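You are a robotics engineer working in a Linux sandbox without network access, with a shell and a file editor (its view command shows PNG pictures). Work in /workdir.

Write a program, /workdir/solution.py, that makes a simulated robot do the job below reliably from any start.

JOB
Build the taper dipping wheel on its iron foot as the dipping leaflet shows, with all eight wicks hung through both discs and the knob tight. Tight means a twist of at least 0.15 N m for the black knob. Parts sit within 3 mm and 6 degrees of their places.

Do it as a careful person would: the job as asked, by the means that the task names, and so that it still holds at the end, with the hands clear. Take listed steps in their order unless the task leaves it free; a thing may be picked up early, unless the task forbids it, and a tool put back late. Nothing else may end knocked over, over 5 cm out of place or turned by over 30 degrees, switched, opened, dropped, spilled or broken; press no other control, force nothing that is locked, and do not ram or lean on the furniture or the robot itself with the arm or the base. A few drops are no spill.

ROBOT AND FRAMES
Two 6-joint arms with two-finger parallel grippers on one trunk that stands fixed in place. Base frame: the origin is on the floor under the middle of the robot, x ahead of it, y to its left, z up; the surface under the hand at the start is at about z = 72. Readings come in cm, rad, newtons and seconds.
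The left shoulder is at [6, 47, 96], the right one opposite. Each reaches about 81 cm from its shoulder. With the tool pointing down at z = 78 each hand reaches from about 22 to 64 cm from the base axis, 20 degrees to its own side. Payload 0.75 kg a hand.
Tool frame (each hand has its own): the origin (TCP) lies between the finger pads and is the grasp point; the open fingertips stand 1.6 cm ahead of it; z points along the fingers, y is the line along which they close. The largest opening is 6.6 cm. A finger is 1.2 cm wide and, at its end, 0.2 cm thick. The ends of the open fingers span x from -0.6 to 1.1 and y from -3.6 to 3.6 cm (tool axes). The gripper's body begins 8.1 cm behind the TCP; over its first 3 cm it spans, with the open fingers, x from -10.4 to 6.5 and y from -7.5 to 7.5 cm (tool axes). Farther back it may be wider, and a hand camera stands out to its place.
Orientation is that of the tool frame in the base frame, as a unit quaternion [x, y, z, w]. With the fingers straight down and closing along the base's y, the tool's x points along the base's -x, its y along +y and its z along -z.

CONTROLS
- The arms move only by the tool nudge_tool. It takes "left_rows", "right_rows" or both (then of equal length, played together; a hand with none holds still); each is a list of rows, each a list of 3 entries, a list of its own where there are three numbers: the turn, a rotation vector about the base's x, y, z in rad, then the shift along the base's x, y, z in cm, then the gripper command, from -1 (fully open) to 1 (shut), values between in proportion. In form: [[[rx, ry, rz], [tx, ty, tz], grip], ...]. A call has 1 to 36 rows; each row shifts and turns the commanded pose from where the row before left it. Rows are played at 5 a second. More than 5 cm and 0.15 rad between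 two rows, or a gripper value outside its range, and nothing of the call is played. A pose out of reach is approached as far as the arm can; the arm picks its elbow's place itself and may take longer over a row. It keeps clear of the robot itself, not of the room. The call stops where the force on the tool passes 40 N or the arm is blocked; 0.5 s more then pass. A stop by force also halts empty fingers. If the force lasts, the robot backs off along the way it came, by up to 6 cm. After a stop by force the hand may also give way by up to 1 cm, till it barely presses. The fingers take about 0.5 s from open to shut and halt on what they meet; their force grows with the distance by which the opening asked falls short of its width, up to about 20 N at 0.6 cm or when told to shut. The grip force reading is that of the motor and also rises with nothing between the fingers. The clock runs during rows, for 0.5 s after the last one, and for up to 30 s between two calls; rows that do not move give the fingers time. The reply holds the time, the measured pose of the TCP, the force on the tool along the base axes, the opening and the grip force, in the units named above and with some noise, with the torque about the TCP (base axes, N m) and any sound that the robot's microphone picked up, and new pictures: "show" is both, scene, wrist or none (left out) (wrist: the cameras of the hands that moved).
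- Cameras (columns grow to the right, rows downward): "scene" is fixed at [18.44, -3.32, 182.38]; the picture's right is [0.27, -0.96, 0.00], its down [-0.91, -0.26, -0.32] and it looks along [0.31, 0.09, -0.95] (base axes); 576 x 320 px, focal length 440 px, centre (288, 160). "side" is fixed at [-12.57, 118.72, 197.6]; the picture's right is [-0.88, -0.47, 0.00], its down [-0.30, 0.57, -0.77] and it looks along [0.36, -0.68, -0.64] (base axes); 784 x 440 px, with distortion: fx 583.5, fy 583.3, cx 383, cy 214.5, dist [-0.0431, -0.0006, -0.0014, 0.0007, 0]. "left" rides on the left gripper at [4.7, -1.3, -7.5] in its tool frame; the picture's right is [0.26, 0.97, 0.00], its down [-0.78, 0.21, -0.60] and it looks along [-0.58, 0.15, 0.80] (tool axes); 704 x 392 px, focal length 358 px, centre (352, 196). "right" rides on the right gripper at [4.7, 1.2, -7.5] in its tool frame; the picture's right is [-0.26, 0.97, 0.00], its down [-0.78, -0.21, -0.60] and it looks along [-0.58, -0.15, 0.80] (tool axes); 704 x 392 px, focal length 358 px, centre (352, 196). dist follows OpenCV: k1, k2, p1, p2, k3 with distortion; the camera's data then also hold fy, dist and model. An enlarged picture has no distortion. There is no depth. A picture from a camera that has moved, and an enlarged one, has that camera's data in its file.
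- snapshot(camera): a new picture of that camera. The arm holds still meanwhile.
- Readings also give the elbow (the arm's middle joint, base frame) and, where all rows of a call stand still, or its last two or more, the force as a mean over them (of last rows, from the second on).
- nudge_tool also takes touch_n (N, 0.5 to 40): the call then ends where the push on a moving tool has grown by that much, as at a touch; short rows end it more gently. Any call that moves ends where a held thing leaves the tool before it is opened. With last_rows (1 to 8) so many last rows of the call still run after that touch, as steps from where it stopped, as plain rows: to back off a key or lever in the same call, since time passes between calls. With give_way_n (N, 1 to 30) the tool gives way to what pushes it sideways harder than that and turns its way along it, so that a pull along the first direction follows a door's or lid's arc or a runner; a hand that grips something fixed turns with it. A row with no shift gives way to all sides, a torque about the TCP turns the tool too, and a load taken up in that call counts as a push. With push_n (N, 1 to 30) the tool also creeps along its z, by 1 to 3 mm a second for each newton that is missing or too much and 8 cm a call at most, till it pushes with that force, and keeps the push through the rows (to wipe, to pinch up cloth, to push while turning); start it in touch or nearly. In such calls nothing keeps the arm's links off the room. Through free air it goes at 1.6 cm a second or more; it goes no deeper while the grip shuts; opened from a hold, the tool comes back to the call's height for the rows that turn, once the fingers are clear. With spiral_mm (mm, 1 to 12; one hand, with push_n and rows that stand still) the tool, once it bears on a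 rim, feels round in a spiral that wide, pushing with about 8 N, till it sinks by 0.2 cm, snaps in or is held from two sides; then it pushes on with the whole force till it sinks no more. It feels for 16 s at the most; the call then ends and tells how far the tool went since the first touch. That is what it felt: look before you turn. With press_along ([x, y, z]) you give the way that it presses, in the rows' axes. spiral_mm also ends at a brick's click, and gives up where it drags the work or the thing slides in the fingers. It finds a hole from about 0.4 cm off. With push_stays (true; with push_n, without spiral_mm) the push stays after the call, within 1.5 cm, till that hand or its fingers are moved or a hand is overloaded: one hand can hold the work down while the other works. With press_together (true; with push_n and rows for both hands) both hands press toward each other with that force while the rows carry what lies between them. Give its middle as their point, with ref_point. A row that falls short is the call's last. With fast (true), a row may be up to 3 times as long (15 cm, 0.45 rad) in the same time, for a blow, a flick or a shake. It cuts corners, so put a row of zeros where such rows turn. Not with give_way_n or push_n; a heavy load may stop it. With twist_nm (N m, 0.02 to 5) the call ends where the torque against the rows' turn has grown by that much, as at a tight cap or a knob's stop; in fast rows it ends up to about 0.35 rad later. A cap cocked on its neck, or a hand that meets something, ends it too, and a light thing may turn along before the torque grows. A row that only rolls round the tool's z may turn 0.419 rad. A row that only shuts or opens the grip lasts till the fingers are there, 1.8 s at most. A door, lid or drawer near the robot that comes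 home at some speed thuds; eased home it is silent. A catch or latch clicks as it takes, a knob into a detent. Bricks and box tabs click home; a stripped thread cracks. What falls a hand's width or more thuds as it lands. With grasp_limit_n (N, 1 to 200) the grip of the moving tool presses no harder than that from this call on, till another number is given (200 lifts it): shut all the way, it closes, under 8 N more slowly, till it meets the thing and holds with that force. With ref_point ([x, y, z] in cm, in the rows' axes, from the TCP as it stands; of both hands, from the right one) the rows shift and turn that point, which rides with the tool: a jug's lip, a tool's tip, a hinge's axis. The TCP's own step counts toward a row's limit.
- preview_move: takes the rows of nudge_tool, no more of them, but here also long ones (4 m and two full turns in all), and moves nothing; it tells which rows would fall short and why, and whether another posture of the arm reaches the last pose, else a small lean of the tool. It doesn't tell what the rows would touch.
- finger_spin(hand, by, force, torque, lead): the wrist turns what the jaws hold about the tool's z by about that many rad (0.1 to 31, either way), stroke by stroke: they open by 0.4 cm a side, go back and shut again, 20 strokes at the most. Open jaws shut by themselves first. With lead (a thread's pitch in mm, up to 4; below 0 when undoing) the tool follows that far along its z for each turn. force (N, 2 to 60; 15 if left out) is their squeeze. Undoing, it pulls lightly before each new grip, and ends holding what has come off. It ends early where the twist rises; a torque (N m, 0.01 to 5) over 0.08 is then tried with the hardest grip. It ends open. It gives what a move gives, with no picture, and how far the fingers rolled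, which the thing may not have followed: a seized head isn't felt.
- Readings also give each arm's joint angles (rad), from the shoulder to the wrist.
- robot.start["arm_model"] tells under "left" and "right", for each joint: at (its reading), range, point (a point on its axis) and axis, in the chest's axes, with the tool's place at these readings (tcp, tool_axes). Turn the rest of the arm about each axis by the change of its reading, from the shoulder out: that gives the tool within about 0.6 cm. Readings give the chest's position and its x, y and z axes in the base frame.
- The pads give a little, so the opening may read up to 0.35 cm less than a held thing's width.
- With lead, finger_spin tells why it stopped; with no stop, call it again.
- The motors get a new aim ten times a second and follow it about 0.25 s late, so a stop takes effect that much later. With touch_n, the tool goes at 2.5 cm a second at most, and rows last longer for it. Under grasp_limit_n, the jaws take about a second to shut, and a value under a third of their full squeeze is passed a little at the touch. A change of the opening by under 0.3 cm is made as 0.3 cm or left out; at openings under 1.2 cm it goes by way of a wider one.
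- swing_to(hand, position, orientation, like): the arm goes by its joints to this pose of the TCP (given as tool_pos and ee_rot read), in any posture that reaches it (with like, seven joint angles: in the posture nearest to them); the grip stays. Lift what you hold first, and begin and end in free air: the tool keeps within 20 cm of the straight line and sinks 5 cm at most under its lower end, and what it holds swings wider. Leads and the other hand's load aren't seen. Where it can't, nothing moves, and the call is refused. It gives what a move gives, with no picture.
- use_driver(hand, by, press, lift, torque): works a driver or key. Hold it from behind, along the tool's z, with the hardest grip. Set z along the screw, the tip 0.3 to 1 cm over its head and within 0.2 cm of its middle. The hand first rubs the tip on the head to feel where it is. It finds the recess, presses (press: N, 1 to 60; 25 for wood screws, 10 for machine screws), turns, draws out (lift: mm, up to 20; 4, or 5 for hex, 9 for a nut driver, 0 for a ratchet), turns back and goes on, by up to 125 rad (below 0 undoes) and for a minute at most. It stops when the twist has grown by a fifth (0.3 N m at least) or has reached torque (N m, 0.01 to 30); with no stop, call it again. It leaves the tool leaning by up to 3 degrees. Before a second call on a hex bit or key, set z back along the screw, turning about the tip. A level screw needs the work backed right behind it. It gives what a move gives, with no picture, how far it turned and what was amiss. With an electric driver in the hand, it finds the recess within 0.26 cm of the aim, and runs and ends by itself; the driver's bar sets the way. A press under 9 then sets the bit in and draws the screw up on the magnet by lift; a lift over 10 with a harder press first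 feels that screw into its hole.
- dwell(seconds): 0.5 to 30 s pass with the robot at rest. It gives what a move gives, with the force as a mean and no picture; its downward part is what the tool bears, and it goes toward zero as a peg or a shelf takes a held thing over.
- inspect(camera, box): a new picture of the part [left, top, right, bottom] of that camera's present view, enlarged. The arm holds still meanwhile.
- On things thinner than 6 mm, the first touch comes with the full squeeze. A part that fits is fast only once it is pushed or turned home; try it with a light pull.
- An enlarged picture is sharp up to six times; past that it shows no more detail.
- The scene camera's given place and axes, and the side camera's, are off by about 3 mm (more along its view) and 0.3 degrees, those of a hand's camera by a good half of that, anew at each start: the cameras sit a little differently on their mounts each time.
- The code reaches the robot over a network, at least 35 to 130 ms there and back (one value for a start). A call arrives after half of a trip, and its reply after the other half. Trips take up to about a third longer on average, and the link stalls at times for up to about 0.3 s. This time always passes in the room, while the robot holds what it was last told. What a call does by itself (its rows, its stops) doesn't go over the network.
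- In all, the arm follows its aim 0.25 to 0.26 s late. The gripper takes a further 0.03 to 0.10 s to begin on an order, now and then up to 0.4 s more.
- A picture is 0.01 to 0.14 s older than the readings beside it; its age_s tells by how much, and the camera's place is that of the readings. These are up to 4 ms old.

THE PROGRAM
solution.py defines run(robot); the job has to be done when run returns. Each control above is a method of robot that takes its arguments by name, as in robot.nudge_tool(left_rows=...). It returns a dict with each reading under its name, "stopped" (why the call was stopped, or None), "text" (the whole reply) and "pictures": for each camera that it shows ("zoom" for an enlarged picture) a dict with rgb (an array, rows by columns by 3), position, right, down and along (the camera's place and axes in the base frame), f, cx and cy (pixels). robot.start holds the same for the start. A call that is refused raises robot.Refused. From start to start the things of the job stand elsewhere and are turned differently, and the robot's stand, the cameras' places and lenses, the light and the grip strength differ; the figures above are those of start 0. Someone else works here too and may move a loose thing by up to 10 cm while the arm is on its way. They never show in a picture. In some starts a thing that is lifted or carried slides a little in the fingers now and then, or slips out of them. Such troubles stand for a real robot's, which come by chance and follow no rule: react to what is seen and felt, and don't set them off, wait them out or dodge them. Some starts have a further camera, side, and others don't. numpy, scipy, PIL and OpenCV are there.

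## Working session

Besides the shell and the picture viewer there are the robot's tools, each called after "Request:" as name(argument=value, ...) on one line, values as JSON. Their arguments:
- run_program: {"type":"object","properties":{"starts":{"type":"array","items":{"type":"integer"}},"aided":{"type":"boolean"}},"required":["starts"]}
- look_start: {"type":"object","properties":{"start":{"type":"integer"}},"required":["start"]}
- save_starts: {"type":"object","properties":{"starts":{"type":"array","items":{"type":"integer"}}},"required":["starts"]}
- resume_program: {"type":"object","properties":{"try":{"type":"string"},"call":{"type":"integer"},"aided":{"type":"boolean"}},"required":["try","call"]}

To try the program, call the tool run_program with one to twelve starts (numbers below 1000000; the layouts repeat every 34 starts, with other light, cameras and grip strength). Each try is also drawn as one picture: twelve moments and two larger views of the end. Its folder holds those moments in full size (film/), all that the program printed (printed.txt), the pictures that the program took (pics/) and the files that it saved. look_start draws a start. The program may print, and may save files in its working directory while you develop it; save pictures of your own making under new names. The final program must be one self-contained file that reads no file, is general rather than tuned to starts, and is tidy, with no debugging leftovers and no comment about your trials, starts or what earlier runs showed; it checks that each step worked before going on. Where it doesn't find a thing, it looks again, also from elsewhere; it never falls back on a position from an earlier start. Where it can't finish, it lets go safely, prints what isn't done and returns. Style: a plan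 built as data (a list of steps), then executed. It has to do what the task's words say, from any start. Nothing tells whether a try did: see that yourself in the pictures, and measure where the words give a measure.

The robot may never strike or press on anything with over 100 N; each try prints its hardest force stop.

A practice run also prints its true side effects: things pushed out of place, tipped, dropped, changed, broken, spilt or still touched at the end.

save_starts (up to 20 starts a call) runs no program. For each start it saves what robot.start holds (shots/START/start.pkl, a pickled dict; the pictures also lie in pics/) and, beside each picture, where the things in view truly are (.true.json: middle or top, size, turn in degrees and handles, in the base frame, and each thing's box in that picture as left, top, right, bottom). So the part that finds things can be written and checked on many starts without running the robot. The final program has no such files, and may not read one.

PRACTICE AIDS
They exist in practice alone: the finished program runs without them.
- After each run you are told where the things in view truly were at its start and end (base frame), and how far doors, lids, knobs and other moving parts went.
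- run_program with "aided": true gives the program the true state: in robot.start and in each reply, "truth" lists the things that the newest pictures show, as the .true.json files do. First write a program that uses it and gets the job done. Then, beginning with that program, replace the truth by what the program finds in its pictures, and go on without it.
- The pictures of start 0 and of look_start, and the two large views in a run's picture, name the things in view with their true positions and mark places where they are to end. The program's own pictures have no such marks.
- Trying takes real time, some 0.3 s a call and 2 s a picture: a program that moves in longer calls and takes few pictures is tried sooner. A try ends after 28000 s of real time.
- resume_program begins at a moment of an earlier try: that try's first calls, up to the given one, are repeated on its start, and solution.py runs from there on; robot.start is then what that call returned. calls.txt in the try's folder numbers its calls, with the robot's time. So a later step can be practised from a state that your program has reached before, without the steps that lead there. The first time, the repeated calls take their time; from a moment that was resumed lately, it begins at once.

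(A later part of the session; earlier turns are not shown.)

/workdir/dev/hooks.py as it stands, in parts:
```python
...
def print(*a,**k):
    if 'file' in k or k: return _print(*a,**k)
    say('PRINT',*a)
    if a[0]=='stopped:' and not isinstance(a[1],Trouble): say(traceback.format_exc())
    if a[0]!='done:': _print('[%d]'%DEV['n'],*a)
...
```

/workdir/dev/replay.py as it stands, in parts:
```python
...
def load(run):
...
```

Request:
run_program(starts=[2,4,6,8,45,47,48,50,51,53], aided=true)

```text
start 2: the program ran to its end; ended at 829 s after 403 calls; force stops 0; side effects: none; picture: runs/020_start2/film.png
truly, at the start (base frame, cm): square post middle [40.3, 34.6, 79.9], turned -88.0 degrees; red guide disc middle [40.8, -19.6, 73.6], turned -97.0 degrees; blue wick disc middle [42.5, -39.1, 73.7], turned 89.0 degrees; wooden sleeve middle [39.5, -28.5, 74.9], turned -69.0 degrees; white keeper disc middle [63.5, -19.2, 73.3], turned -24.0 degrees; weighted wick middle [49.2, 37.4, 79.0], turned 2.0 degrees; weighted wick middle [49.4, 32.4, 79.0], turned 2.0 degrees; weighted wick middle [49.6, 27.4, 79.0], turned 2.0 degrees; weighted wick middle [49.8, 22.4, 79.0], turned 2.0 degrees; weighted wick middle [54.2, 37.6, 79.0], turned 2.0 degrees; weighted wick middle [54.4, 32.6, 79.0], turned 2.0 degrees; weighted wick middle [54.6, 27.6, 79.0], turned 2.0 degrees; weighted wick middle [54.8, 22.7, 79.0], turned 2.0 degrees; black knob middle [30.8, 22.8, 73.5], turned 161.0 degrees; wick rack board middle [46.5, 29.8, 77.4], turned -88.0 degrees; iron foot middle [47.0, 0.0, 73.7], turned -90.0 degrees
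truly, at the end (base frame, cm): square post middle [51.9, -0.8, 82.4], turned -21.0 degrees; red guide disc middle [40.8, -19.6, 73.6], turned -97.0 degrees; blue wick disc middle [42.5, -39.1, 73.7], turned 89.0 degrees; wooden sleeve middle [39.5, -28.5, 74.9], turned -69.0 degrees; white keeper disc middle [63.5, -19.2, 73.3], turned -24.0 degrees; weighted wick middle [57.3, 8.0, 80.8], turned 6.0 degrees; weighted wick middle [56.7, 3.2, 80.8], turned 17.0 degrees; weighted wick middle [56.0, -1.8, 80.8], turned 2.0 degrees; weighted wick middle [55.3, -6.6, 80.8], turned -40.0 degrees; weighted wick middle [62.0, 7.6, 79.4], turned 19.0 degrees; weighted wick middle [61.5, 2.6, 79.4], turned -2.0 degrees; weighted wick middle [60.8, -2.3, 79.4], turned 23.0 degrees; weighted wick middle [60.1, -7.1, 79.4], turned -7.0 degrees; black knob middle [30.8, 22.8, 73.5], turned 161.0 degrees; disc board middle [46.7, -27.6, 72.3], turned -97.0 degrees; sticky-footed wick middle [55.0, 55.1, 75.7], turned 0.0 degrees
[37] post: the post has slipped out
[64] post: the post cannot be seen over its seat
[114] post: no grip takes the post to its seat
[174] post: the post cannot be seen over its seat
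[225] post: no grip takes the post to its seat
[286] post: the post cannot be seen over its seat
[336] post: no grip takes the post to its seat
[396] post: the post cannot be seen over its seat
[396] stopped: the post could not be fitted
[403] not done: stand the post in the foot
[403] not done: slide the red disc onto the post
[403] not done: slide the sleeve onto the post
[403] not done: slide the blue disc onto the post
[403] not done: hang wick 1 through both discs
[403] not done: hang wick 2 through both discs
[403] not done: hang wick 3 through both discs
[403] not done: hang wick 4 through both discs
[403] not done: hang wick 5 through both discs
[403] not done: hang wick 6 through both discs
[403] not done: hang wick 7 through both discs
[403] not done: hang wick 8 through both discs
[403] not done: slide the white keeper onto the post
[403] not done: screw the knob on tight
[403] not done: turn the wheel square with its foot
[403] not done: check the whole wheel

start 4: the program ran to its end; ended at 1233 s after 644 calls; force stops 0; side effects: none; picture: runs/020_start4/film.png
truly, at the start (base frame, cm): square post middle [40.6, 35.4, 79.9], turned -89.0 degrees; red guide disc middle [40.4, -17.3, 73.6], turned -91.0 degrees; blue wick disc middle [35.3, -34.1, 73.7], turned -140.0 degrees; wooden sleeve middle [54.0, -37.5, 74.9], turned 24.0 degrees; white keeper disc middle [58.6, -26.1, 73.4], turned 108.0 degrees; weighted wick middle [49.6, 38.1, 79.0], turned 1.0 degrees; weighted wick middle [49.7, 33.1, 79.0], turned 1.0 degrees; weighted wick middle [49.7, 28.1, 79.0], turned 1.0 degrees; weighted wick middle [49.8, 23.1, 79.0], turned 1.0 degrees; weighted wick middle [54.6, 38.2, 79.0], turned 1.0 degrees; weighted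 wick middle [54.7, 33.2, 79.0], turned 1.0 degrees; weighted wick middle [54.7, 28.2, 79.0], turned 1.0 degrees; weighted wick middle [54.8, 23.2, 79.0], turned 1.0 degrees; black knob middle [44.5, 27.7, 74.1], turned 37.0 degrees; iron foot middle [47.0, 0.0, 73.7], turned -90.0 degrees; wick rack board middle [46.7, 30.5, 77.4], turned -89.0 degrees
truly, at the end (base frame, cm): square post middle [47.0, 0.0, 80.8], turned -180.0 degrees; red guide disc middle [46.9, 0.0, 77.5], turned 0.0 degrees; blue wick disc middle [47.0, 0.0, 84.2], turned -1.0 degrees; wooden sleeve middle [46.9, 0.0, 80.8], turned 0.0 degrees; white keeper disc middle [47.0, 0.0, 86.1], turned 90.0 degrees; weighted wick middle [47.0, 4.5, 79.9], turned -33.0 degrees; weighted wick middle [46.8, -4.5, 79.9], turned -92.0 degrees; weighted wick middle [51.3, -0.1, 79.9], turned -151.0 degrees; weighted wick middle [42.4, 0.1, 79.9], turned 13.0 degrees; weighted wick middle [43.9, 3.2, 79.9], turned -32.0 degrees; weighted wick middle [50.1, -3.1, 79.9], turned -48.0 degrees; weighted wick middle [50.2, 3.2, 79.9], turned -66.0 degrees; weighted wick middle [43.8, -3.2, 79.9], turned -46.0 degrees; black knob middle [47.0, 0.0, 88.5], turned -47.0 degrees; wick rack board middle [46.7, 30.6, 77.4], turned -89.0 degrees; disc board middle [47.1, -24.6, 72.3], turned -91.0 degrees
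[109] blue disc: the blue disc has slipped out
[293] wick: the wick has slipped out
[373] knob: the knob has slipped out
[640] stopped: not seen in place: wick
[644] not done: check the whole wheel

start 6: the program ran to its end; ended at 537 s after 345 calls; force stops 0; side effects: none; picture: runs/020_start6/film.png
truly, at the start (base frame, cm): square post middle [35.3, 39.5, 79.9], turned -91.0 degrees; red guide disc middle [36.5, -11.6, 73.6], turned 10.0 degrees; blue wick disc middle [37.2, -31.0, 73.7], turned 28.0 degrees; wooden sleeve middle [49.9, -32.8, 74.9], turned 42.0 degrees; white keeper disc middle [59.5, -12.5, 73.2], turned -105.0 degrees; weighted wick middle [44.3, 41.9, 79.0], turned -1.0 degrees; weighted wick middle [44.3, 36.9, 79.0], turned -1.0 degrees; weighted wick middle [44.2, 31.9, 79.0], turned -1.0 degrees; weighted wick middle [44.1, 26.9, 79.0], turned -1.0 degrees; weighted wick middle [49.3, 41.8, 79.0], turned -1.0 degrees; weighted wick middle [49.3, 36.8, 79.0], turned -1.0 degrees; weighted wick middle [49.2, 31.8, 79.0], turned -1.0 degrees; weighted wick middle [49.1, 26.8, 79.0], turned -1.0 degrees; black knob middle [38.0, 31.3, 74.1], turned 127.0 degrees; iron foot middle [42.0, 5.0, 73.7], turned -90.0 degrees; wick rack board middle [41.2, 34.4, 77.4], turned -91.0 degrees
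truly, at the end (base frame, cm): square post middle [43.2, 32.4, 73.8], turned 8.0 degrees; red guide disc middle [36.5, -11.6, 73.6], turned 10.0 degrees; blue wick disc middle [37.2, -31.0, 73.7], turned 28.0 degrees; wooden sleeve middle [49.9, -32.8, 74.9], turned 42.0 degrees; white keeper disc middle [59.5, -12.5, 73.2], turned -105.0 degrees; weighted wick middle [44.3, 41.9, 79.0], turned -1.0 degrees; weighted wick middle [44.3, 36.9, 79.1], turned -1.0 degrees; weighted wick middle [44.3, 31.9, 79.1], turned -1.0 degrees; weighted wick middle [44.4, 27.0, 79.1], turned -1.0 degrees; weighted wick middle [49.3, 41.8, 79.0], turned -1.0 degrees; weighted wick middle [49.3, 36.8, 79.0], turned -1.0 degrees; weighted wick middle [49.2, 31.8, 79.0], turned -1.0 degrees; weighted wick middle [49.1, 26.8, 79.0], turned -1.0 degrees; black knob middle [34.5, 34.3, 74.1], turned 123.0 degrees; wick rack board middle [41.2, 34.4, 77.4], turned -91.0 degrees; disc board middle [42.0, -20.0, 72.3], turned -90.0 degrees
[38] post: the post has slipped out
[57] post: no grip takes the post to its seat
[85] post: no grip takes the post to its seat
[112] post: no grip takes the post to its seat
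[135] post: no grip takes the post to its seat
[265] post: the post is nowhere to be seen
[314] post: no grip takes the post to its seat
[341] post: no grip takes the post to its seat
[341] stopped: the post could not be fitted
[345] not done: stand the post in the foot
[345] not done: slide the red disc onto the post
[345] not done: slide the sleeve onto the post
[345] not done: slide the blue disc onto the post
[345] not done: hang wick 1 through both discs
[345] not done: hang wick 2 through both discs
[345] not done: hang wick 3 through both discs
[345] not done: hang wick 4 through both discs
[345] not done: hang wick 5 through both discs
[345] not done: hang wick 6 through both discs
[345] not done: hang wick 7 through both discs
[345] not done: hang wick 8 through both discs
[345] not done: slide the white keeper onto the post
[345] not done: screw the knob on tight
[345] not done: turn the wheel square with its foot
[345] not done: check the whole wheel

start 8: the program ran to its end; ended at 1319 s after 693 calls; force stops 0; side effects: none; picture: runs/020_start8/film.png
truly, at the start (base frame, cm): square post middle [41.0, 36.0, 79.9], turned -90.0 degrees; red guide disc middle [44.1, -22.3, 73.6], turned 108.0 degrees; blue wick disc middle [43.0, -41.4, 73.5], turned -8.0 degrees; wooden sleeve middle [53.9, -33.0, 74.9], turned -97.0 degrees; white keeper disc middle [61.1, -23.2, 73.4], turned 52.0 degrees; weighted wick middle [50.0, 38.5, 79.0], turned 0.0 degrees; weighted wick middle [50.0, 33.5, 79.0], turned 0.0 degrees; weighted wick middle [50.0, 28.5, 79.0], turned 0.0 degrees; weighted wick middle [50.0, 23.5, 79.0], turned 0.0 degrees; weighted wick middle [55.0, 38.5, 79.0], turned 0.0 degrees; weighted wick middle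 [55.0, 33.5, 79.0], turned 0.0 degrees; weighted wick middle [55.0, 28.5, 79.0], turned 0.0 degrees; weighted wick middle [55.0, 23.5, 79.0], turned 0.0 degrees; black knob middle [32.4, 34.0, 73.5], turned -167.0 degrees; iron foot middle [47.0, 0.0, 73.7], turned -90.0 degrees; wick rack board middle [47.0, 31.0, 77.4], turned -90.0 degrees
truly, at the end (base frame, cm): square post middle [47.0, 0.0, 80.8], turned -88.0 degrees; red guide disc middle [47.0, 0.0, 77.5], turned 0.0 degrees; blue wick disc middle [47.0, 0.0, 84.2], turned 91.0 degrees; wooden sleeve middle [47.0, 0.0, 80.8], turned 2.0 degrees; white keeper disc middle [47.0, 0.0, 86.1], turned 91.0 degrees; weighted wick middle [46.9, 4.4, 79.9], turned -36.0 degrees; weighted wick middle [47.0, -4.4, 79.9], turned 107.0 degrees; weighted wick middle [51.4, 0.0, 79.9], turned 44.0 degrees; weighted wick middle [42.6, 0.1, 79.9], turned -29.0 degrees; weighted wick middle [43.9, 3.2, 79.9], turned -31.0 degrees; weighted wick middle [50.1, -3.2, 79.9], turned 11.0 degrees; weighted wick middle [50.0, 3.1, 79.9], turned -4.0 degrees; weighted wick middle [43.9, -3.1, 79.9], turned -20.0 degrees; black knob middle [47.0, 0.0, 88.5], turned -21.0 degrees; wick rack board middle [47.0, 31.0, 77.4], turned -90.0 degrees; disc board middle [47.7, -25.0, 72.3], turned -97.0 degrees
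[111] sleeve: the sleeve has slipped out
[172] wick: the wick has slipped out
[397] knob: the knob has slipped out

start 45: the program ran to its end; ended at 1165 s after 590 calls; force stops 0; side effects: none; picture: runs/020_start45/film.png
truly, at the start (base frame, cm): square post middle [35.3, 39.0, 79.9], turned -88.0 degrees; red guide disc middle [39.3, -18.0, 73.6], turned 1.0 degrees; blue wick disc middle [31.3, -32.9, 73.7], turned 100.0 degrees; wooden sleeve middle [49.0, -32.9, 74.9], turned 66.0 degrees; white keeper disc middle [55.5, -19.0, 73.4], turned 120.0 degrees; weighted wick middle [44.2, 41.9, 79.0], turned 2.0 degrees; weighted wick middle [44.3, 36.9, 79.0], turned 2.0 degrees; weighted wick middle [44.5, 31.9, 79.0], turned 2.0 degrees; weighted wick middle [44.7, 26.9, 79.0], turned 2.0 degrees; weighted wick middle [49.2, 42.1, 79.0], turned 2.0 degrees; weighted wick middle [49.3, 37.1, 79.0], turned 2.0 degrees; weighted wick middle [49.5, 32.1, 79.0], turned 2.0 degrees; weighted wick middle [49.7, 27.1, 79.0], turned 2.0 degrees; black knob middle [39.7, 30.0, 74.1], turned 60.0 degrees; iron foot middle [42.0, 5.0, 73.7], turned -90.0 degrees; wick rack board middle [41.4, 34.3, 77.4], turned -88.0 degrees
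truly, at the end (base frame, cm): square post middle [42.0, 5.0, 80.8], turned 180.0 degrees; red guide disc middle [42.0, 5.0, 77.5], turned 90.0 degrees; blue wick disc middle [42.0, 5.0, 84.2], turned 0.0 degrees; wooden sleeve middle [42.0, 5.0, 80.8], turned 180.0 degrees; white keeper disc middle [41.9, 5.0, 86.1], turned 179.0 degrees; weighted wick middle [37.5, 5.1, 79.9], turned -45.0 degrees; weighted wick middle [46.5, 5.1, 79.9], turned -29.0 degrees; weighted wick middle [41.9, 9.5, 79.9], turned 1.0 degrees; weighted wick middle [41.9, 0.6, 79.9], turned -32.0 degrees; weighted wick middle [38.9, 1.9, 79.9], turned -29.0 degrees; weighted wick middle [45.1, 8.2, 79.9], turned -14.0 degrees; weighted wick middle [38.8, 8.2, 79.9], turned -30.0 degrees; weighted wick middle [45.1, 1.9, 79.9], turned -14.0 degrees; black knob middle [42.0, 5.0, 88.5], turned 22.0 degrees; wick rack board middle [41.5, 34.3, 77.4], turned -88.0 degrees; disc board middle [41.6, -23.5, 72.3], turned -83.0 degrees

start 47: the program ran to its end; ended at 1317 s after 675 calls; force stops 0; side effects: none; picture: runs/020_start47/film.png
truly, at the start (base frame, cm): square post middle [41.7, 35.8, 79.9], turned -92.0 degrees; red guide disc middle [40.6, -21.7, 73.6], turned -116.0 degrees; blue wick disc middle [39.6, -41.9, 73.5], turned -129.0 degrees; wooden sleeve middle [52.1, -35.8, 74.9], turned 91.0 degrees; white keeper disc middle [59.7, -21.0, 73.4], turned -76.0 degrees; weighted wick middle [50.8, 38.0, 79.0], turned -2.0 degrees; weighted wick middle [50.6, 33.0, 79.0], turned -2.0 degrees; weighted wick middle [50.5, 28.0, 79.0], turned -2.0 degrees; weighted wick middle [50.3, 23.0, 79.0], turned -2.0 degrees; weighted wick middle [55.8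, 37.9, 79.0], turned -2.0 degrees; weighted wick middle [55.6, 32.9, 79.0], turned -2.0 degrees; weighted wick middle [55.5, 27.9, 79.0], turned -2.0 degrees; weighted wick middle [55.3, 22.9, 79.0], turned -2.0 degrees; black knob middle [31.5, 28.8, 73.5], turned 142.0 degrees; iron foot middle [47.0, 0.0, 73.7], turned -90.0 degrees; wick rack board middle [47.5, 30.6, 77.4], turned -92.0 degrees
truly, at the end (base frame, cm): square post middle [47.0, 0.0, 80.8], turned -90.0 degrees; red guide disc middle [47.0, 0.0, 77.5], turned -180.0 degrees; blue wick disc middle [47.0, 0.0, 84.2], turned -1.0 degrees; wooden sleeve middle [47.0, 0.0, 80.8], turned 180.0 degrees; white keeper disc middle [47.0, 0.0, 86.1], turned -90.0 degrees; weighted wick middle [42.6, 0.1, 79.9], turned -49.0 degrees; weighted wick middle [51.3, -0.1, 79.9], turned -165.0 degrees; weighted wick middle [47.0, 4.5, 79.9], turned -30.0 degrees; weighted wick middle [46.9, -4.5, 79.9], turned -76.0 degrees; weighted wick middle [43.8, -3.1, 79.9], turned -75.0 degrees; weighted wick middle [50.1, 3.1, 79.9], turned -62.0 degrees; weighted wick middle [43.8, 3.1, 79.9], turned -31.0 degrees; weighted wick middle [50.0, -3.3, 79.9], turned -60.0 degrees; black knob middle [47.0, 0.0, 88.5], turned 53.0 degrees; wick rack board middle [47.6, 30.6, 77.4], turned -91.0 degrees; disc board middle [49.3, -26.3, 72.3], turned -93.0 degrees
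[139] blue disc: the blue disc does not go in
[174] blue disc: the blue disc does not go in

start 48: the program ran to its end; ended at 1201 s after 613 calls; force stops 0; side effects: none; picture: runs/020_start48/film.png
truly, at the start (base frame, cm): square post middle [36.6, 34.9, 79.9], turned -89.0 degrees; red guide disc middle [35.3, -17.6, 73.6], turned 132.0 degrees; blue wick disc middle [34.9, -33.2, 73.7], turned 92.0 degrees; wooden sleeve middle [49.5, -37.1, 74.9], turned 167.0 degrees; white keeper disc middle [53.0, -27.5, 73.4], turned -110.0 degrees; weighted wick middle [45.6, 37.4, 79.0], turned 1.0 degrees; weighted wick middle [45.6, 32.4, 79.0], turned 1.0 degrees; weighted wick middle [45.7, 27.4, 79.0], turned 1.0 degrees; weighted wick middle [45.7, 22.4, 79.0], turned 1.0 degrees; weighted wick middle [50.6, 37.5, 79.0], turned 1.0 degrees; weighted wick middle [50.6, 32.5, 79.0], turned 1.0 degrees; weighted wick middle [50.7, 27.5, 79.0], turned 1.0 degrees; weighted wick middle [50.7, 22.5, 79.0], turned 1.0 degrees; black knob middle [28.8, 32.4, 73.5], turned 112.0 degrees; wick rack board middle [42.6, 29.9, 77.4], turned -89.0 degrees; sticky-footed wick middle [50.0, 55.1, 75.7], turned 0.0 degrees
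truly, at the end (base frame, cm): square post middle [42.0, 0.0, 80.8], turned -89.0 degrees; red guide disc middle [42.0, 0.0, 77.5], turned -89.0 degrees; blue wick disc middle [42.0, 0.0, 84.2], turned 0.0 degrees; wooden sleeve middle [42.0, 0.0, 80.8], turned -90.0 degrees; white keeper disc middle [42.0, 0.0, 86.1], turned -90.0 degrees; weighted wick middle [37.4, 0.0, 79.9], turned -74.0 degrees; weighted wick middle [46.5, 0.0, 79.9], turned -93.0 degrees; weighted wick middle [42.0, 4.4, 79.9], turned -30.0 degrees; weighted wick middle [42.0, -4.5, 79.9], turned -135.0 degrees; weighted wick middle [38.7, -3.1, 79.9], turned -45.0 degrees; weighted wick middle [45.1, 3.2, 79.9], turned -30.0 degrees; weighted wick middle [38.9, 3.2, 79.9], turned -31.0 degrees; weighted wick middle [45.1, -3.2, 79.9], turned -25.0 degrees; black knob middle [42.0, 0.0, 88.5], turned 43.0 degrees; wick rack board middle [42.7, 30.0, 77.4], turned -89.0 degrees; disc board middle [43.9, -25.1, 72.3], turned -94.0 degrees

start 50: the program ran to its end; ended at 1175 s after 619 calls; force stops 0; side effects: none; picture: runs/020_start50/film.png
truly, at the start (base frame, cm): square post middle [45.6, 34.9, 79.9], turned -85.0 degrees; red guide disc middle [51.3, -17.8, 73.6], turned 92.0 degrees; blue wick disc middle [43.7, -39.2, 73.7], turned -91.0 degrees; wooden sleeve middle [57.1, -36.5, 74.9], turned -86.0 degrees; white keeper disc middle [67.2, -29.5, 73.3], turned 96.0 degrees; weighted wick middle [54.3, 38.2, 79.0], turned 5.0 degrees; weighted wick middle [54.7, 33.3, 79.0], turned 5.0 degrees; weighted wick middle [55.2, 28.3, 79.0], turned 5.0 degrees; weighted wick middle [55.7, 23.3, 79.0], turned 5.0 degrees; weighted wick middle [59.3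, 38.7, 79.0], turned 5.0 degrees; weighted wick middle [59.7, 33.7, 79.0], turned 5.0 degrees; weighted wick middle [60.2, 28.7, 79.0], turned 5.0 degrees; weighted wick middle [60.7, 23.8, 79.0], turned 5.0 degrees; black knob middle [48.6, 29.2, 74.1], turned 63.0 degrees; wick rack board middle [52.0, 30.5, 77.4], turned -85.0 degrees; iron foot middle [52.0, 0.0, 73.7], turned -90.0 degrees
truly, at the end (base frame, cm): square post middle [52.0, 0.0, 80.8], turned 93.0 degrees; red guide disc middle [52.0, 0.0, 77.5], turned 1.0 degrees; blue wick disc middle [52.0, 0.0, 84.2], turned -179.0 degrees; wooden sleeve middle [52.0, 0.0, 80.8], turned -89.0 degrees; white keeper disc middle [52.0, 0.0, 86.1], turned 92.0 degrees; weighted wick middle [52.0, -4.4, 79.9], turned 88.0 degrees; weighted wick middle [52.0, 4.4, 79.9], turned -46.0 degrees; weighted wick middle [47.6, 0.1, 79.9], turned -3.0 degrees; weighted wick middle [56.5, -0.1, 79.9], turned 31.0 degrees; weighted wick middle [55.2, -3.0, 79.9], turned 51.0 degrees; weighted wick middle [48.9, 3.2, 79.9], turned -35.0 degrees; weighted wick middle [48.9, -3.1, 79.9], turned 1.0 degrees; weighted wick middle [55.2, 3.1, 79.9], turned -6.0 degrees; black knob middle [52.0, 0.0, 88.5], turned -2.0 degrees; wick rack board middle [52.0, 30.5, 77.4], turned -85.0 degrees; disc board middle [51.3, -25.3, 72.3], turned -86.0 degrees

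start 51: the program ran to its end; ended at 1243 s after 649 calls; force stops 0; side effects: none; picture: runs/020_start51/film.png
truly, at the start (base frame, cm): square post middle [35.4, 38.6, 79.9], turned -87.0 degrees; red guide disc middle [33.6, -16.7, 73.6], turned -91.0 degrees; blue wick disc middle [39.7, -32.4, 73.7], turned 145.0 degrees; wooden sleeve middle [50.7, -28.4, 74.9], turned -16.0 degrees; white keeper disc middle [48.0, -17.1, 73.4], turned 14.0 degrees; weighted wick middle [44.2, 41.6, 79.0], turned 3.0 degrees; weighted wick middle [44.5, 36.7, 79.0], turned 3.0 degrees; weighted wick middle [44.8, 31.7, 79.0], turned 3.0 degrees; weighted wick middle [45.1, 26.7, 79.0], turned 3.0 degrees; weighted wick middle [49.2, 41.9, 79.0], turned 3.0 degrees; weighted wick middle [49.5, 36.9, 79.0], turned 3.0 degrees; weighted wick middle [49.8, 32.0, 79.0], turned 3.0 degrees; weighted wick middle [50.1, 27.0, 79.0], turned 3.0 degrees; black knob middle [39.6, 29.2, 74.1], turned 107.0 degrees; wick rack board middle [41.7, 34.0, 77.4], turned -87.0 degrees; iron foot middle [42.0, 5.0, 73.7], turned -90.0 degrees
truly, at the end (base frame, cm): square post middle [42.0, 5.0, 80.8], turned -177.0 degrees; red guide disc middle [42.0, 5.0, 77.5], turned 180.0 degrees; blue wick disc middle [42.0, 5.0, 84.2], turned -90.0 degrees; wooden sleeve middle [42.0, 5.0, 80.8], turned 90.0 degrees; white keeper disc middle [42.0, 5.0, 86.1], turned 91.0 degrees; weighted wick middle [42.1, 9.4, 79.9], turned -59.0 degrees; weighted wick middle [41.9, 0.6, 79.9], turned -77.0 degrees; weighted wick middle [46.4, 4.9, 79.9], turned 29.0 degrees; weighted wick middle [37.6, 5.0, 79.9], turned -13.0 degrees; weighted wick middle [39.0, 8.3, 79.9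], turned -46.0 degrees; weighted wick middle [45.1, 1.9, 79.9], turned -46.0 degrees; weighted wick middle [45.2, 8.0, 79.9], turned -36.0 degrees; weighted wick middle [38.8, 1.9, 79.9], turned -30.0 degrees; black knob middle [42.0, 5.0, 88.5], turned 99.0 degrees; wick rack board middle [41.7, 34.0, 77.4], turned -87.0 degrees; disc board middle [42.8, -18.5, 72.3], turned -88.0 degrees
[94] sleeve: the sleeve is not where it was

start 53: the program ran to its end; ended at 1212 s after 629 calls; force stops 0; side effects: none; picture: runs/020_start53/film.png
truly, at the start (base frame, cm): square post middle [29.8, 35.1, 79.9], turned -86.0 degrees; red guide disc middle [32.0, -27.7, 73.6], turned -93.0 degrees; blue wick disc middle [30.4, -41.7, 73.5], turned 87.0 degrees; wooden sleeve middle [43.8, -35.3, 74.9], turned 115.0 degrees; white keeper disc middle [53.5, -10.8, 73.2], turned -170.0 degrees; weighted wick middle [38.6, 38.3, 79.0], turned 4.0 degrees; weighted wick middle [39.0, 33.3, 79.0], turned 4.0 degrees; weighted wick middle [39.3, 28.3, 79.0], turned 4.0 degrees; weighted wick middle [39.7, 23.3, 79.0], turned 4.0 degrees; weighted wick middle [43.6, 38.7, 79.0], turned 4.0 degrees; weighted wick middle [43.9, 33.7, 79.0], turned 4.0 degrees; black knob middle [29.2, 20.8, 74.1], turned 0.0 degrees; iron foot middle [37.0, 0.0, 73.7], turned -90.0 degrees; wick rack board middle [36.2, 30.6, 77.4], turned -86.0 degrees; sticky-footed wick middle [45.0, 55.1, 75.7], turned 0.0 degrees; sticky-footed wick middle [45.0, 59.7, 75.7], turned 0.0 degrees
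truly, at the end (base frame, cm): square post middle [37.0, 0.0, 80.8], turned -177.0 degrees; red guide disc middle [37.0, 0.0, 77.5], turned 0.0 degrees; blue wick disc middle [37.0, 0.0, 84.2], turned -90.0 degrees; wooden sleeve middle [37.0, 0.0, 80.8], turned -180.0 degrees; white keeper disc middle [37.0, 0.0, 86.1], turned -177.0 degrees; weighted wick middle [32.6, 0.1, 79.9], turned -31.0 degrees; weighted wick middle [41.4, 0.0, 79.9], turned -88.0 degrees; weighted wick middle [37.1, 4.5, 79.9], turned -45.0 degrees; weighted wick middle [36.9, -4.4, 79.9], turned -60.0 degrees; weighted wick middle [33.9, -3.1, 79.9], turned -77.0 degrees; weighted wick middle [40.2, 3.1, 79.9], turned -48.0 degrees; weighted wick middle [34.0, 3.3, 79.9], turned -45.0 degrees; weighted wick middle [40.1, -3.2, 79.9], turned -30.0 degrees; black knob middle [37.0, 0.0, 88.5], turned -30.0 degrees; wick rack board middle [36.2, 30.5, 77.4], turned -86.0 degrees; disc board middle [36.6, -25.9, 72.3], turned -98.0 degrees
```

View /workdir/runs/020_start2/film.png

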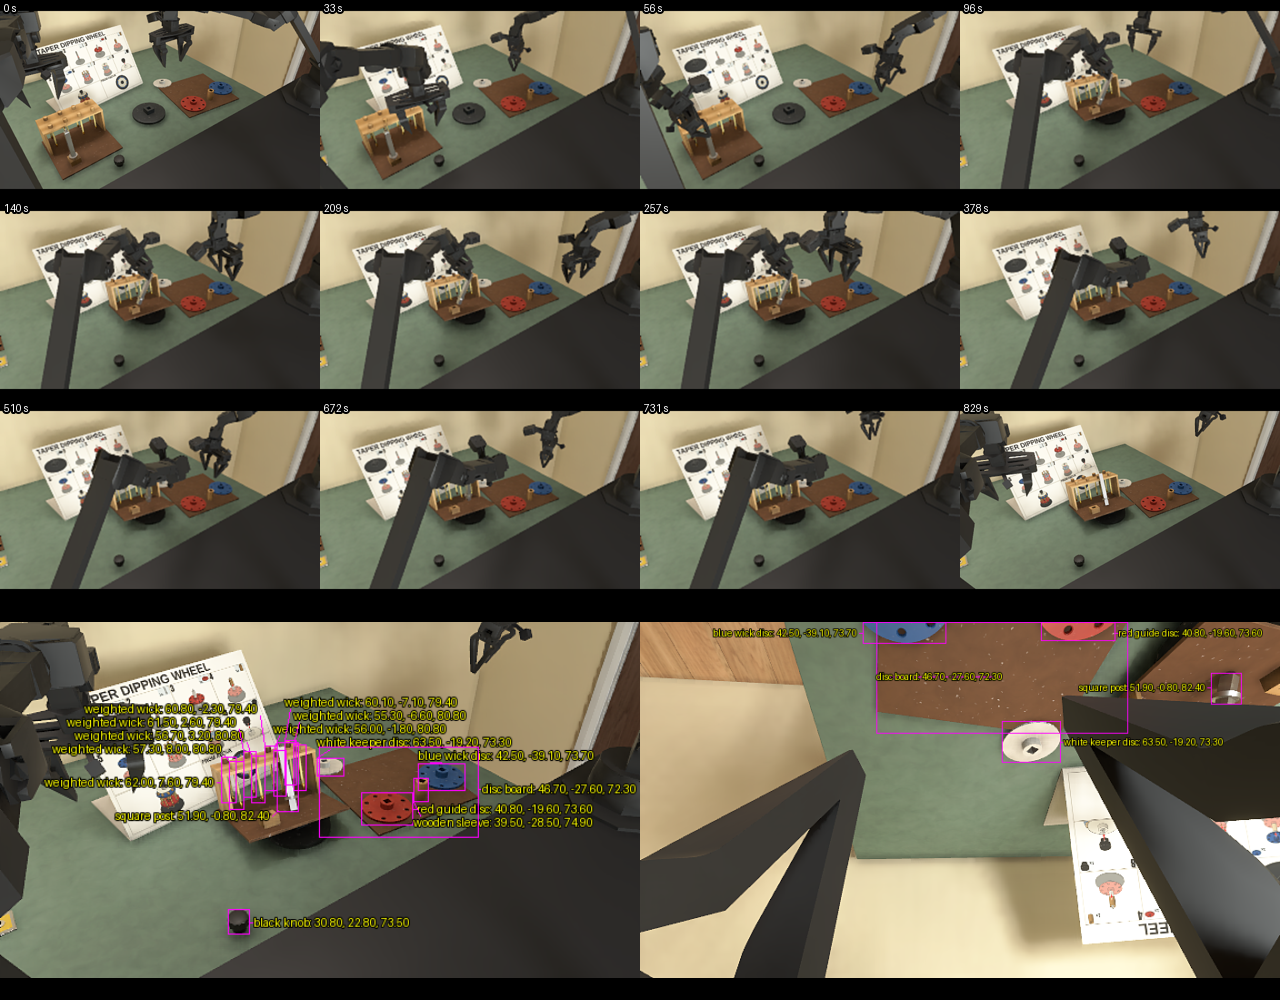

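```bash
cd /workdir && sed -n '/^\[3[0-9] /,/^\[66 /p' runs/020_start2/say.txt | cut -c1-190 | grep -v "wick  " | head -90
```

```text
[30 39s] study left reach 1.65 0.1s
      knob         ok  share 0.79 n 184 moved [ 0.32 -0.27 -0.32] 2.0deg  err [ 0.47 -0.32 -0.06] yaw 16.5 tilt 2.5/0
[30 39s] PRINT done: find the parts
[30 39s] WAY post left lean 28 drop 0.0
[32 44s] study left reach 0.80 0.3s
      rack         ok  share 0.84 n 224 moved [-0.08  0.14  0.  ] 0.1deg  err [ 0.33 -0.07  0.01] yaw 0.2 tilt 0.1/0
      post         ok  share 0.87 n 152 moved [-0.09  0.13  0.04] 0.2deg  err [ 0.35 -0.14  0.01] yaw 0.1 tilt 0.1/0
[37 53s] STOPPED INJECTED drop of ('post', 1, 0, 4)
[37 53s] PRINT post: the post has slipped out
[41 59s] study right reach 0.30 0.1s
      foot         ok  share 0.86 n 370 moved [ 0.03  0.01 -0.  ] 0.0deg  err [ 0.36 -0.1   0.02] yaw 0.1 tilt 0.0/0
[43 64s] study left reach 0.62 0.3s
      rack         ok  share 0.72 n 332 moved [-0.   -0.01 -0.  ] 0.1deg  err [ 0.34 -0.08  0.01] yaw 0.3 tilt 0.1/0
[45 67s] study left reach 0.65 0.9s
      rack         ok  share 0.82 n 421 moved [ 0.01 -0.01 -0.  ] 0.0deg  
[45 67s] WAY post left lean 28 drop 0.0
[47 74s] study left reach 0.96 0.1s
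      post         ok  share 0.81 n 153 moved [0.1  0.66 0.44] 5.7deg  err [0.14 0.59 0.83] yaw 5.5 tilt 1.0/0
[52 82s] took post 1.32
[54 90s] INHAND post [-0.19 -1.57 -0.28  2.06]
[56 96s] track post TRACKED [-0.12  4.96  0.01] 28deg ['0.16/5', '0.85/6', '0.85/6', '0.83/6', '0.85/6'] err [ 0.31  0.22 -0.16] yaw -0.7 tilt 28.1/29
[56 96s] study right reach 0.61 0.1s
      post         ok  share 0.86 n 135 moved [ 0.   -0.01  0.01] 0.1deg  err [ 0.31  0.21 -0.15] yaw -0.7 tilt 28.1/29
      foot         NO  share 0.05 n 160 moved [-0.  0. -0.] 0.0deg  err [ 0.42 -0.1   0.02] yaw 0.1 tilt 0.0/0
[56 96s] glance True 1 az 109 offset [5.76 6.14]
[58 102s] track post kept ['0.70/10', '0.70/5', '0.70/5', '0.70/5', '0.70/5'] err [ 0.31  0.21 -0.15] yaw -0.7 tilt 28.1/29
[58 102s] study right reach 0.59 0.2s
      post         ok  share 0.73 n 138 moved [ 0.04 -0.2   0.09] 0.7deg  err [ 0.35 -0.04 -0.09] yaw -0.2 tilt 28.5/29
      foot         NO  share 0.09 n 163 moved [ 0.03  0.02 -0.  ] 0.0deg  err [ 0.46 -0.08  0.02] yaw 0.1 tilt 0.0/0
[58 102s] glance True 1 az 18 offset [5.84 6.  ]
[60 104s] track post kept ['0.74/4', '0.75/3', '0.75/3', '0.75/3', '0.56/3'] err [ 0.35 -0.04 -0.09] yaw -0.2 tilt 28.5/29
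[60 104s] study right reach 0.34 0.1s
      post         ok  share 0.77 n 138 moved [ 0.02 -0.03  0.01] 0.3deg  err [ 0.36 -0.07 -0.08] yaw 0.1 tilt 28.6/29
      foot         NO  share 0.11 n 162 moved [0.01 0.   0.  ] 0.0deg  err [ 0.47 -0.08  0.02] yaw 0.1 tilt 0.0/0
[60 104s] glance True 1 az 19 offset [5.85 5.97]
[62 110s] track post kept ['0.63/6', '0.63/5', '0.63/5', '0.62/5', '0.62/6'] err [ 0.26 -0.07 -0.08] yaw 0.1 tilt 28.6/29
[62 110s] study right reach 0.35 0.1s
      post         ok  share 0.65 n 135 moved [ 0.02 -0.04  0.01] 0.1deg  err [ 0.28 -0.1  -0.07] yaw 0.1 tilt 28.5/29
      foot         NO  share 0.10 n 163 moved [-0.02 -0.04  0.  ] 0.0deg  err [ 0.45 -0.11  0.02] yaw 0.1 tilt 0.0/0
[62 110s] glance True 1 az 93 offset [5.86 5.98]
[64 117s] track post kept ['0.74/2', '0.74/0', '0.74/0', '0.74/0', '0.21/18'] err [ 0.28 -0.1  -0.07] yaw 0.1 tilt 28.5/29
[64 117s] study right reach 0.43 0.1s
      post         ok  share 0.76 n 130 moved [-0.01  0.02  0.  ] 0.1deg  err [ 0.28 -0.08 -0.06] yaw 0.1 tilt 28.5/29
      foot         NO  share 0.15 n 157 moved [-0.  0.  0.] 0.0deg  err [ 0.44 -0.11  0.03] yaw 0.0 tilt 0.0/0
[64 117s] glance True 1 az -12 offset [5.86 5.99]
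[64 117s] PRINT post: the post cannot be seen over its seat
[67 125s] study right reach 0.34 0.1s
      foot         NO  share 0.09 n 524 moved [0. 0. 0.] 0.0deg  
[69 128s] study right reach 0.83 0.5s
      rack         NO  share 0.03 n  93 moved [-0.   -0.01  0.  ] 0.0deg  err [-5.83 28.47 -2.69] yaw 9.3 tilt 0.1/16
      post         ok  share 0.71 n  94 moved [ 0.03 -0.01  0.01] 0.1deg  err [ 0.3  -0.11 -0.05] yaw 0.2 tilt 28.5/29
      red disc     ok  share 0.84 n 184 moved [-0.03 -0.    0.  ] 0.0deg  err [ 0.34 -0.12 -0.02] yaw 0.4 tilt 0.2/0
      sleeve       ok  share 0.85 n  26 moved [-0.03 -0.06  0.  ] 0.0deg  err [ 0.3  -0.13 -0.05] yaw 0.2 tilt 0.2/0
[71 131s] study right reach 0.75 0.4s
      rack         NO  share 0.04 n  88 moved [-0.  0. -0.] 0.0deg  err [-5.83 28.47 -2.69] yaw 9.3 tilt 0.1/16
      post         ok  share 0.71 n  75 moved [-0.   -0.01  0.01] 0.1deg  err [ 0.29 -0.12 -0.04] yaw 0.2 tilt 28.6/29
      red disc     ok  share 0.87 n 109 moved [-0.  0.  0.] 0.0deg  err [ 0.34 -0.12 -0.02] yaw 0.4 tilt 0.2/0
      sleeve       ok  share 0.79 n  52 moved [ 0.    0.   -0.02] 0.1deg  err [ 0.31 -0.13 -0.06] yaw 0.2 tilt 0.1/0
[73 136s] study right reach 0.80 0.3s
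      rack         NO  share 0.06 n  49 moved [ 0. -0. -0.] 0.0deg  err [-5.83 28.47 -2.69] yaw 9.3 tilt 0.1/16
      post         ok  share 0.64 n  93 moved [ 0.03  0.01 -0.01] 0.0deg  err [ 0.33 -0.11 -0.06] yaw 0.3 tilt 28.5/29
      red disc     ok  share 0.91 n  49 moved [ 0.01 -0.01  0.  ] 0.0deg  err [ 0.35 -0.13 -0.02] yaw 0.4 tilt 0.2/0
      white keeper ok  share 0.80 n  61 moved [-0.05  0.04  0.04] 0.0deg  err [ 0.2  -0.16 -0.02] yaw 0.1 tilt 5.0/5
[75 140s] study right reach 0.83 0.2s
      post         ok  share 0.76 n  16 moved [ 0.02 -0.01  0.  ] 0.0deg  err [ 0.34 -0.12 -0.06] yaw 0.3 tilt 28.5/29
      red disc     ok  share 0.81 n 130 moved [ 0.01 -0.01 -0.  ] 0.0deg  err [ 0.36 -0.14 -0.02] yaw 0.4 tilt 0.2/0
      sleeve       ok  share 0.84 n  56 moved [ 0.01 -0.01 -0.  ] 0.0deg  err [ 0.33 -0.15 -0.06] yaw 0.2 tilt 0.1/0
      knob         ok  share 0.66 n  24 moved [-0.11  0.05  0.07] 0.5deg  err [ 0.47 -0.09 -0.05] yaw 16.2 tilt 2.4/0
[77 143s] study right reach 0.93 0.2s
      red disc     ok  share 0.87 n 187 moved [-0.    0.02  0.  ] 0.0deg  err [ 0.36 -0.11 -0.02] yaw 0.4 tilt 0.2/0
      blue disc    ok  share 0.84 n 121 moved [ 0.02  0.01 -0.  ] 0.0deg  err [ 0.32 -0.01 -0.04] yaw -0.3 tilt 0.2/0
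      white keeper ok  share 0.74 n  67 moved [0.   0.02 0.02] 0.1deg  err [ 0.21 -0.15 -0.  ] yaw 0.1 tilt 4.9/5
      sleeve       ok  share 0.55 n  56 moved [-0.01  0.03  0.01] 0.0deg  err [ 0.32 -0.12 -0.04] yaw 0.2 tilt 0.1/0
[79 146s] study right reach 0.87 0.1s
      red disc     ok  share 0.87 n 124 moved [0.01 0.01 0.01] 0.0deg  err [ 0.36 -0.11 -0.01] yaw 0.4 tilt 0.2/0
      blue disc    ok  share 0.86 n  88 moved [0.01 0.01 0.  ] 0.0deg  err [ 0.33  0.   -0.04] yaw -0.2 tilt 0.2/0
      white keeper ok  share 0.84 n  89 moved [-0.    0.    0.02] 0.1deg  err [ 0.21 -0.15  0.02] yaw 0.1 tilt 4.9/5
      sleeve       ok  share 0.85 n  36 moved [0.01 0.01 0.01] 0.0deg  err [ 0.32 -0.11 -0.04] yaw 0.3 tilt 0.1/0
[81 150s] study right reach 1.00 0.2s
      red disc     ok  share 0.84 n 157 moved [-0.  0.  0.] 0.0deg  err [ 0.36 -0.1  -0.01] yaw 0.4 tilt 0.2/0
      sleeve       ok  share 0.69 n  57 moved [-0.01  0.   -0.  ] 0.0deg  err [ 0.32 -0.11 -0.04] yaw 0.3 tilt 0.1/0
[83 154s] study right reach 0.77 0.7s
      rack         NO  share 0.05 n 145 moved [ 0.01 -0.   -0.  ] 0.0deg  err [-5.82 28.5  -2.7 ] yaw 9.3 tilt 0.1/16
      post         ok  share 0.78 n  50 moved [0.02 0.   0.01] 0.0deg  err [ 0.35 -0.09 -0.06] yaw -0.7 tilt 28.5/29
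      knob         ok  share 0.69 n  30 moved [-0.   -0.01 -0.02] 0.1deg  err [ 0.46 -0.08 -0.07] yaw 16.2 tilt 2.3/0
[85 160s] study right reach 1.03 0.2s
      red disc     ok  share 0.83 n  16 moved [ 0.    0.01 -0.  ] 0.0deg  err [ 0.37 -0.09 -0.01] yaw 0.4 tilt 0.2/0
      blue disc    ok  share 0.83 n 188 moved [0.   0.01 0.01] 0.0deg  err [ 0.34  0.01 -0.03] yaw -0.3 tilt 0.2/0
      white keeper ok  share 0.69 n  55 moved [0.   0.   0.01] 0.0deg  err [ 0.22 -0.15  0.03] yaw 0.1 tilt 4.8/5
      sleeve       ok  share 0.61 n  48 moved [ 0.    0.01 -0.  ] 0.0deg  err [ 0.33 -0.1  -0.04] yaw 0.3 tilt 0.1/0
```

```bash
cd /workdir && cat dev/replay.py; ls runs/020_start2 | grep -E "^v00(4|5)"; ls runs/020_start2/pics | sed -n 1,60p | tr '\n' ' '; python3 - <<'EOF'
import pickle
log=pickle.load(open('runs/020_start2/log.pkl','rb'))
for i,(n,kw,r) in enumerate(log['calls'][33:58],34):
    t=[(x['name'][:6],x['centre'],x['yaw'],x.get('tilt')) for x in r.get('truth',[]) if x['name'] in('square post','wick rack board')]
    print(i,n,r.get('left_wrist_force'),r.get('left_gripper_width'),t)
EOF
```

```text
exec(open('/workdir/dev/lib.py').read())
import json,re
_h=open('/workdir/dev/hooks.py').read()
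exec(_h[_h.index('def dump_state'):_h.index('_init=Shop')]); exec(_h[_h.index('TN='):_h.index('def _strip')])
exec(_h[_h.index('def truth_err'):_h.index('def dump_state')]); TRUTH={}; DEV=dict(n=0)
def load(run):
    d='/workdir/runs/'+run; log=pickle.load(open(d+'/log.pkl','rb'))
    files=sorted((f for f in os.listdir(d+'/pics') if f.endswith('.png') and not f.startswith('000_')),key=lambda f:int(f.split('_')[0]))
    for k,p in log['start']['pictures'].items(): p['file']=d+'/pics/000_%s.png'%k
    i=0
    for c in log['calls']:
        for k,p in c[2]['pictures'].items():
            p['file']=d+'/pics/'+files[i]; i+=1
    TRUTH.clear()
    for t in log['start'].get('truth') or []:
        if t['name'] in TN: TRUTH.setdefault(TN[t['name']],[]).append(t)
    return log
def pic(p): return dict(p,rgb=cv2.imread(p['file'])[...,::-1].copy())
class Fake:
    def __init__(s,log): s.start=dict(log['start'],pictures={k:dict(p,rgb=np.zeros((320,576,3) if k=='scene' else (392,704,3))) for k,p in log['start']['pictures'].items()})
def at(log,note,shop=None):
    """shop in the note's state, eye, view"""
    if shop is None: shop=Shop(Fake(log),new_parts()); load_state(shop,note['state'],True)
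    else:
        for h in shop.hands: h.read(([log['start']]+[c[2] for c in log['calls'][:note['n']] if h.side+'_ee_rot' in c[2]])[-1])
    eye=dict(left=shop.left.eye,right=shop.right.eye,scene=shop.scene)[note['eye']] if 'eye' in note else None
    ps=log['calls'][note['n']-1][2]['pictures']
    return shop,eye,(eye.view(pic(list(ps.values())[0])) if ps and eye else None)
v0041_020.jpg
v0043_021.jpg
v0045_022.jpg
v0047_023.jpg
v0056_024.jpg
v0058_025.jpg
000_left.json 000_left.png 000_right.json 000_right.png 000_scene.json 000_scene.png 000_side.json 000_side.png 004_scene.json 004_scene.png 005_zoom.json 005_zoom.png 006_zoom.json 006_zoom.png 007_zoom.json 007_zoom.png 008_zoom.json 008_zoom.png 009_zoom.json 009_zoom.png 010_zoom.json 010_zoom.png 011_zoom.json 011_zoom.png 012_zoom.json 012_zoom.png 015_zoom.json 015_zoom.png 016_left.json 016_left.png 020_zoom.json 020_zoom.png 021_right.json 021_right.png 023_zoom.json 023_zoom.png 026_zoom.json 026_zoom.png 028_zoom.json 028_zoom.png 031_zoom.json 031_zoom.png 033_zoom.json 033_zoom.png 036_zoom.json 036_zoom.png 039_zoom.json 039_zoom.png 050_zoom.json 050_zoom.png 053_left.json 053_left.png 055_zoom.json 055_zoom.png 058_zoom.json 058_zoom.png 071_zoom.json 071_zoom.png 074_zoom.json 074_zoom.png 34 nudge_tool [0.7, 0.6, 2.7] 2.89 [('square', [40.3, 34.6, 79.9], -88.0, 0), ('wick r', [46.5, 29.8, 77.4], -88.0, 0)]
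35 nudge_tool [5.9, -0.6, -2.7] 2.89 [('square', [40.3, 34.6, 79.9], -88.0, 0), ('wick r', [46.5, 29.8, 77.4], -88.0, 0)]
36 nudge_tool [6.0, 0.2, -0.4] 1.32 [('square', [40.2, 34.6, 79.9], -87.0, 0), ('wick r', [46.5, 29.8, 77.4], -88.0, 0)]
37 nudge_tool [-0.4, -1.7, -0.4] 0.43 [('square', [40.2, 34.6, 79.9], -82.0, 0), ('wick r', [46.5, 29.8, 77.4], -88.0, 0)]
38 nudge_tool [2.7, 0.1, -2.6] 6.56 [('square', [40.3, 34.6, 79.9], -82.0, 0), ('wick r', [46.5, 29.8, 77.4], -88.0, 0)]
39 nudge_tool [2.9, 0.2, -2.3] 6.56 [('square', [40.3, 34.6, 79.9], -82.0, 0), ('wick r', [46.5, 29.8, 77.4], -88.0, 0)]
40 nudge_tool [3.6, 0.2, -3.2] 6.56 [('square', [40.3, 34.6, 79.9], -82.0, 0), ('wick r', [46.5, 29.8, 77.4], -88.0, 0)]
41 inspect None None [('square', [40.3, 34.6, 79.9], -82.0, 0), ('wick r', [46.5, 29.8, 77.4], -88.0, 0)]
42 nudge_tool [1.8, -1.2, -4.3] 6.56 [('square', [40.3, 34.6, 79.9], -82.0, 0), ('wick r', [46.5, 29.8, 77.4], -88.0, 0)]
43 snapshot None None [('square', [40.3, 34.6, 79.9], -82.0, 0), ('wick r', [46.5, 29.8, 77.4], -88.0, 0)]
44 nudge_tool [3.9, -3.8, 1.0] 6.56 [('square', [40.3, 34.6, 79.9], -82.0, 0)]
45 inspect None None [('square', [40.3, 34.6, 79.9], -82.0, 0)]
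46 nudge_tool [-4.4, -0.5, 0.9] 6.56 [('square', [40.3, 34.6, 79.9], -82.0, 0), ('wick r', [46.5, 29.8, 77.4], -88.0, 0)]
47 inspect None None [('square', [40.3, 34.6, 79.9], -82.0, 0), ('wick r', [46.5, 29.8, 77.4], -88.0, 0)]
48 nudge_tool [0.2, 0.5, 3.3] 2.86 [('square', [40.3, 34.6, 79.9], -82.0, 0), ('wick r', [46.5, 29.8, 77.4], -88.0, 0)]
49 nudge_tool [1.5, 1.4, 3.7] 2.86 [('square', [40.3, 34.6, 79.9], -82.0, 0), ('wick r', [46.5, 29.8, 77.4], -88.0, 0)]
50 nudge_tool [5.5, 1.3, -2.4] 2.86 [('square', [40.3, 34.6, 79.9], -82.0, 0), ('wick r', [46.5, 29.8, 77.4], -88.0, 0)]
51 nudge_tool [3.5, -0.9, 0.4] 1.32 [('square', [40.2, 34.5, 79.9], -83.0, 1), ('wick r', [46.5, 29.8, 77.4], -88.0, 0)]
52 nudge_tool [0.8, -0.9, -10.1] 1.32 [('square', [39.5, 35.1, 84.8], -77.0, 9), ('wick r', [46.3, 32.1, 80.5], -77.0, 12)]
53 nudge_tool [-0.3, -0.6, -8.8] 1.32 [('square', [39.5, 35.1, 84.9], -77.0, 9), ('wick r', [46.4, 32.1, 80.6], -77.0, 13)]
54 nudge_tool [-7.4, 8.0, -1.0] 1.32 [('square', [47.1, 1.2, 85.8], -94.0, 29), ('wick r', [52.8, 1.2, 80.1], -97.0, 16)]
55 nudge_tool [-8.4, 8.1, -0.7] 1.32 [('square', [47.1, 1.2, 85.8], -93.0, 29), ('wick r', [52.8, 1.2, 80.1], -97.0, 16)]
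56 inspect None None [('square', [47.1, 1.2, 85.8], -93.0, 29), ('wick r', [52.8, 1.2, 80.1], -97.0, 16)]
57 nudge_tool [-7.7, 7.8, 0.1] 1.32 [('square', [47.1, 1.2, 85.8], -93.0, 29), ('wick r', [52.8, 1.2, 80.1], -97.0, 16)]
58 inspect None None [('square', [47.1, 1.2, 85.8], -93.0, 29), ('wick r', [52.8, 1.2, 80.1], -97.0, 16)]
```

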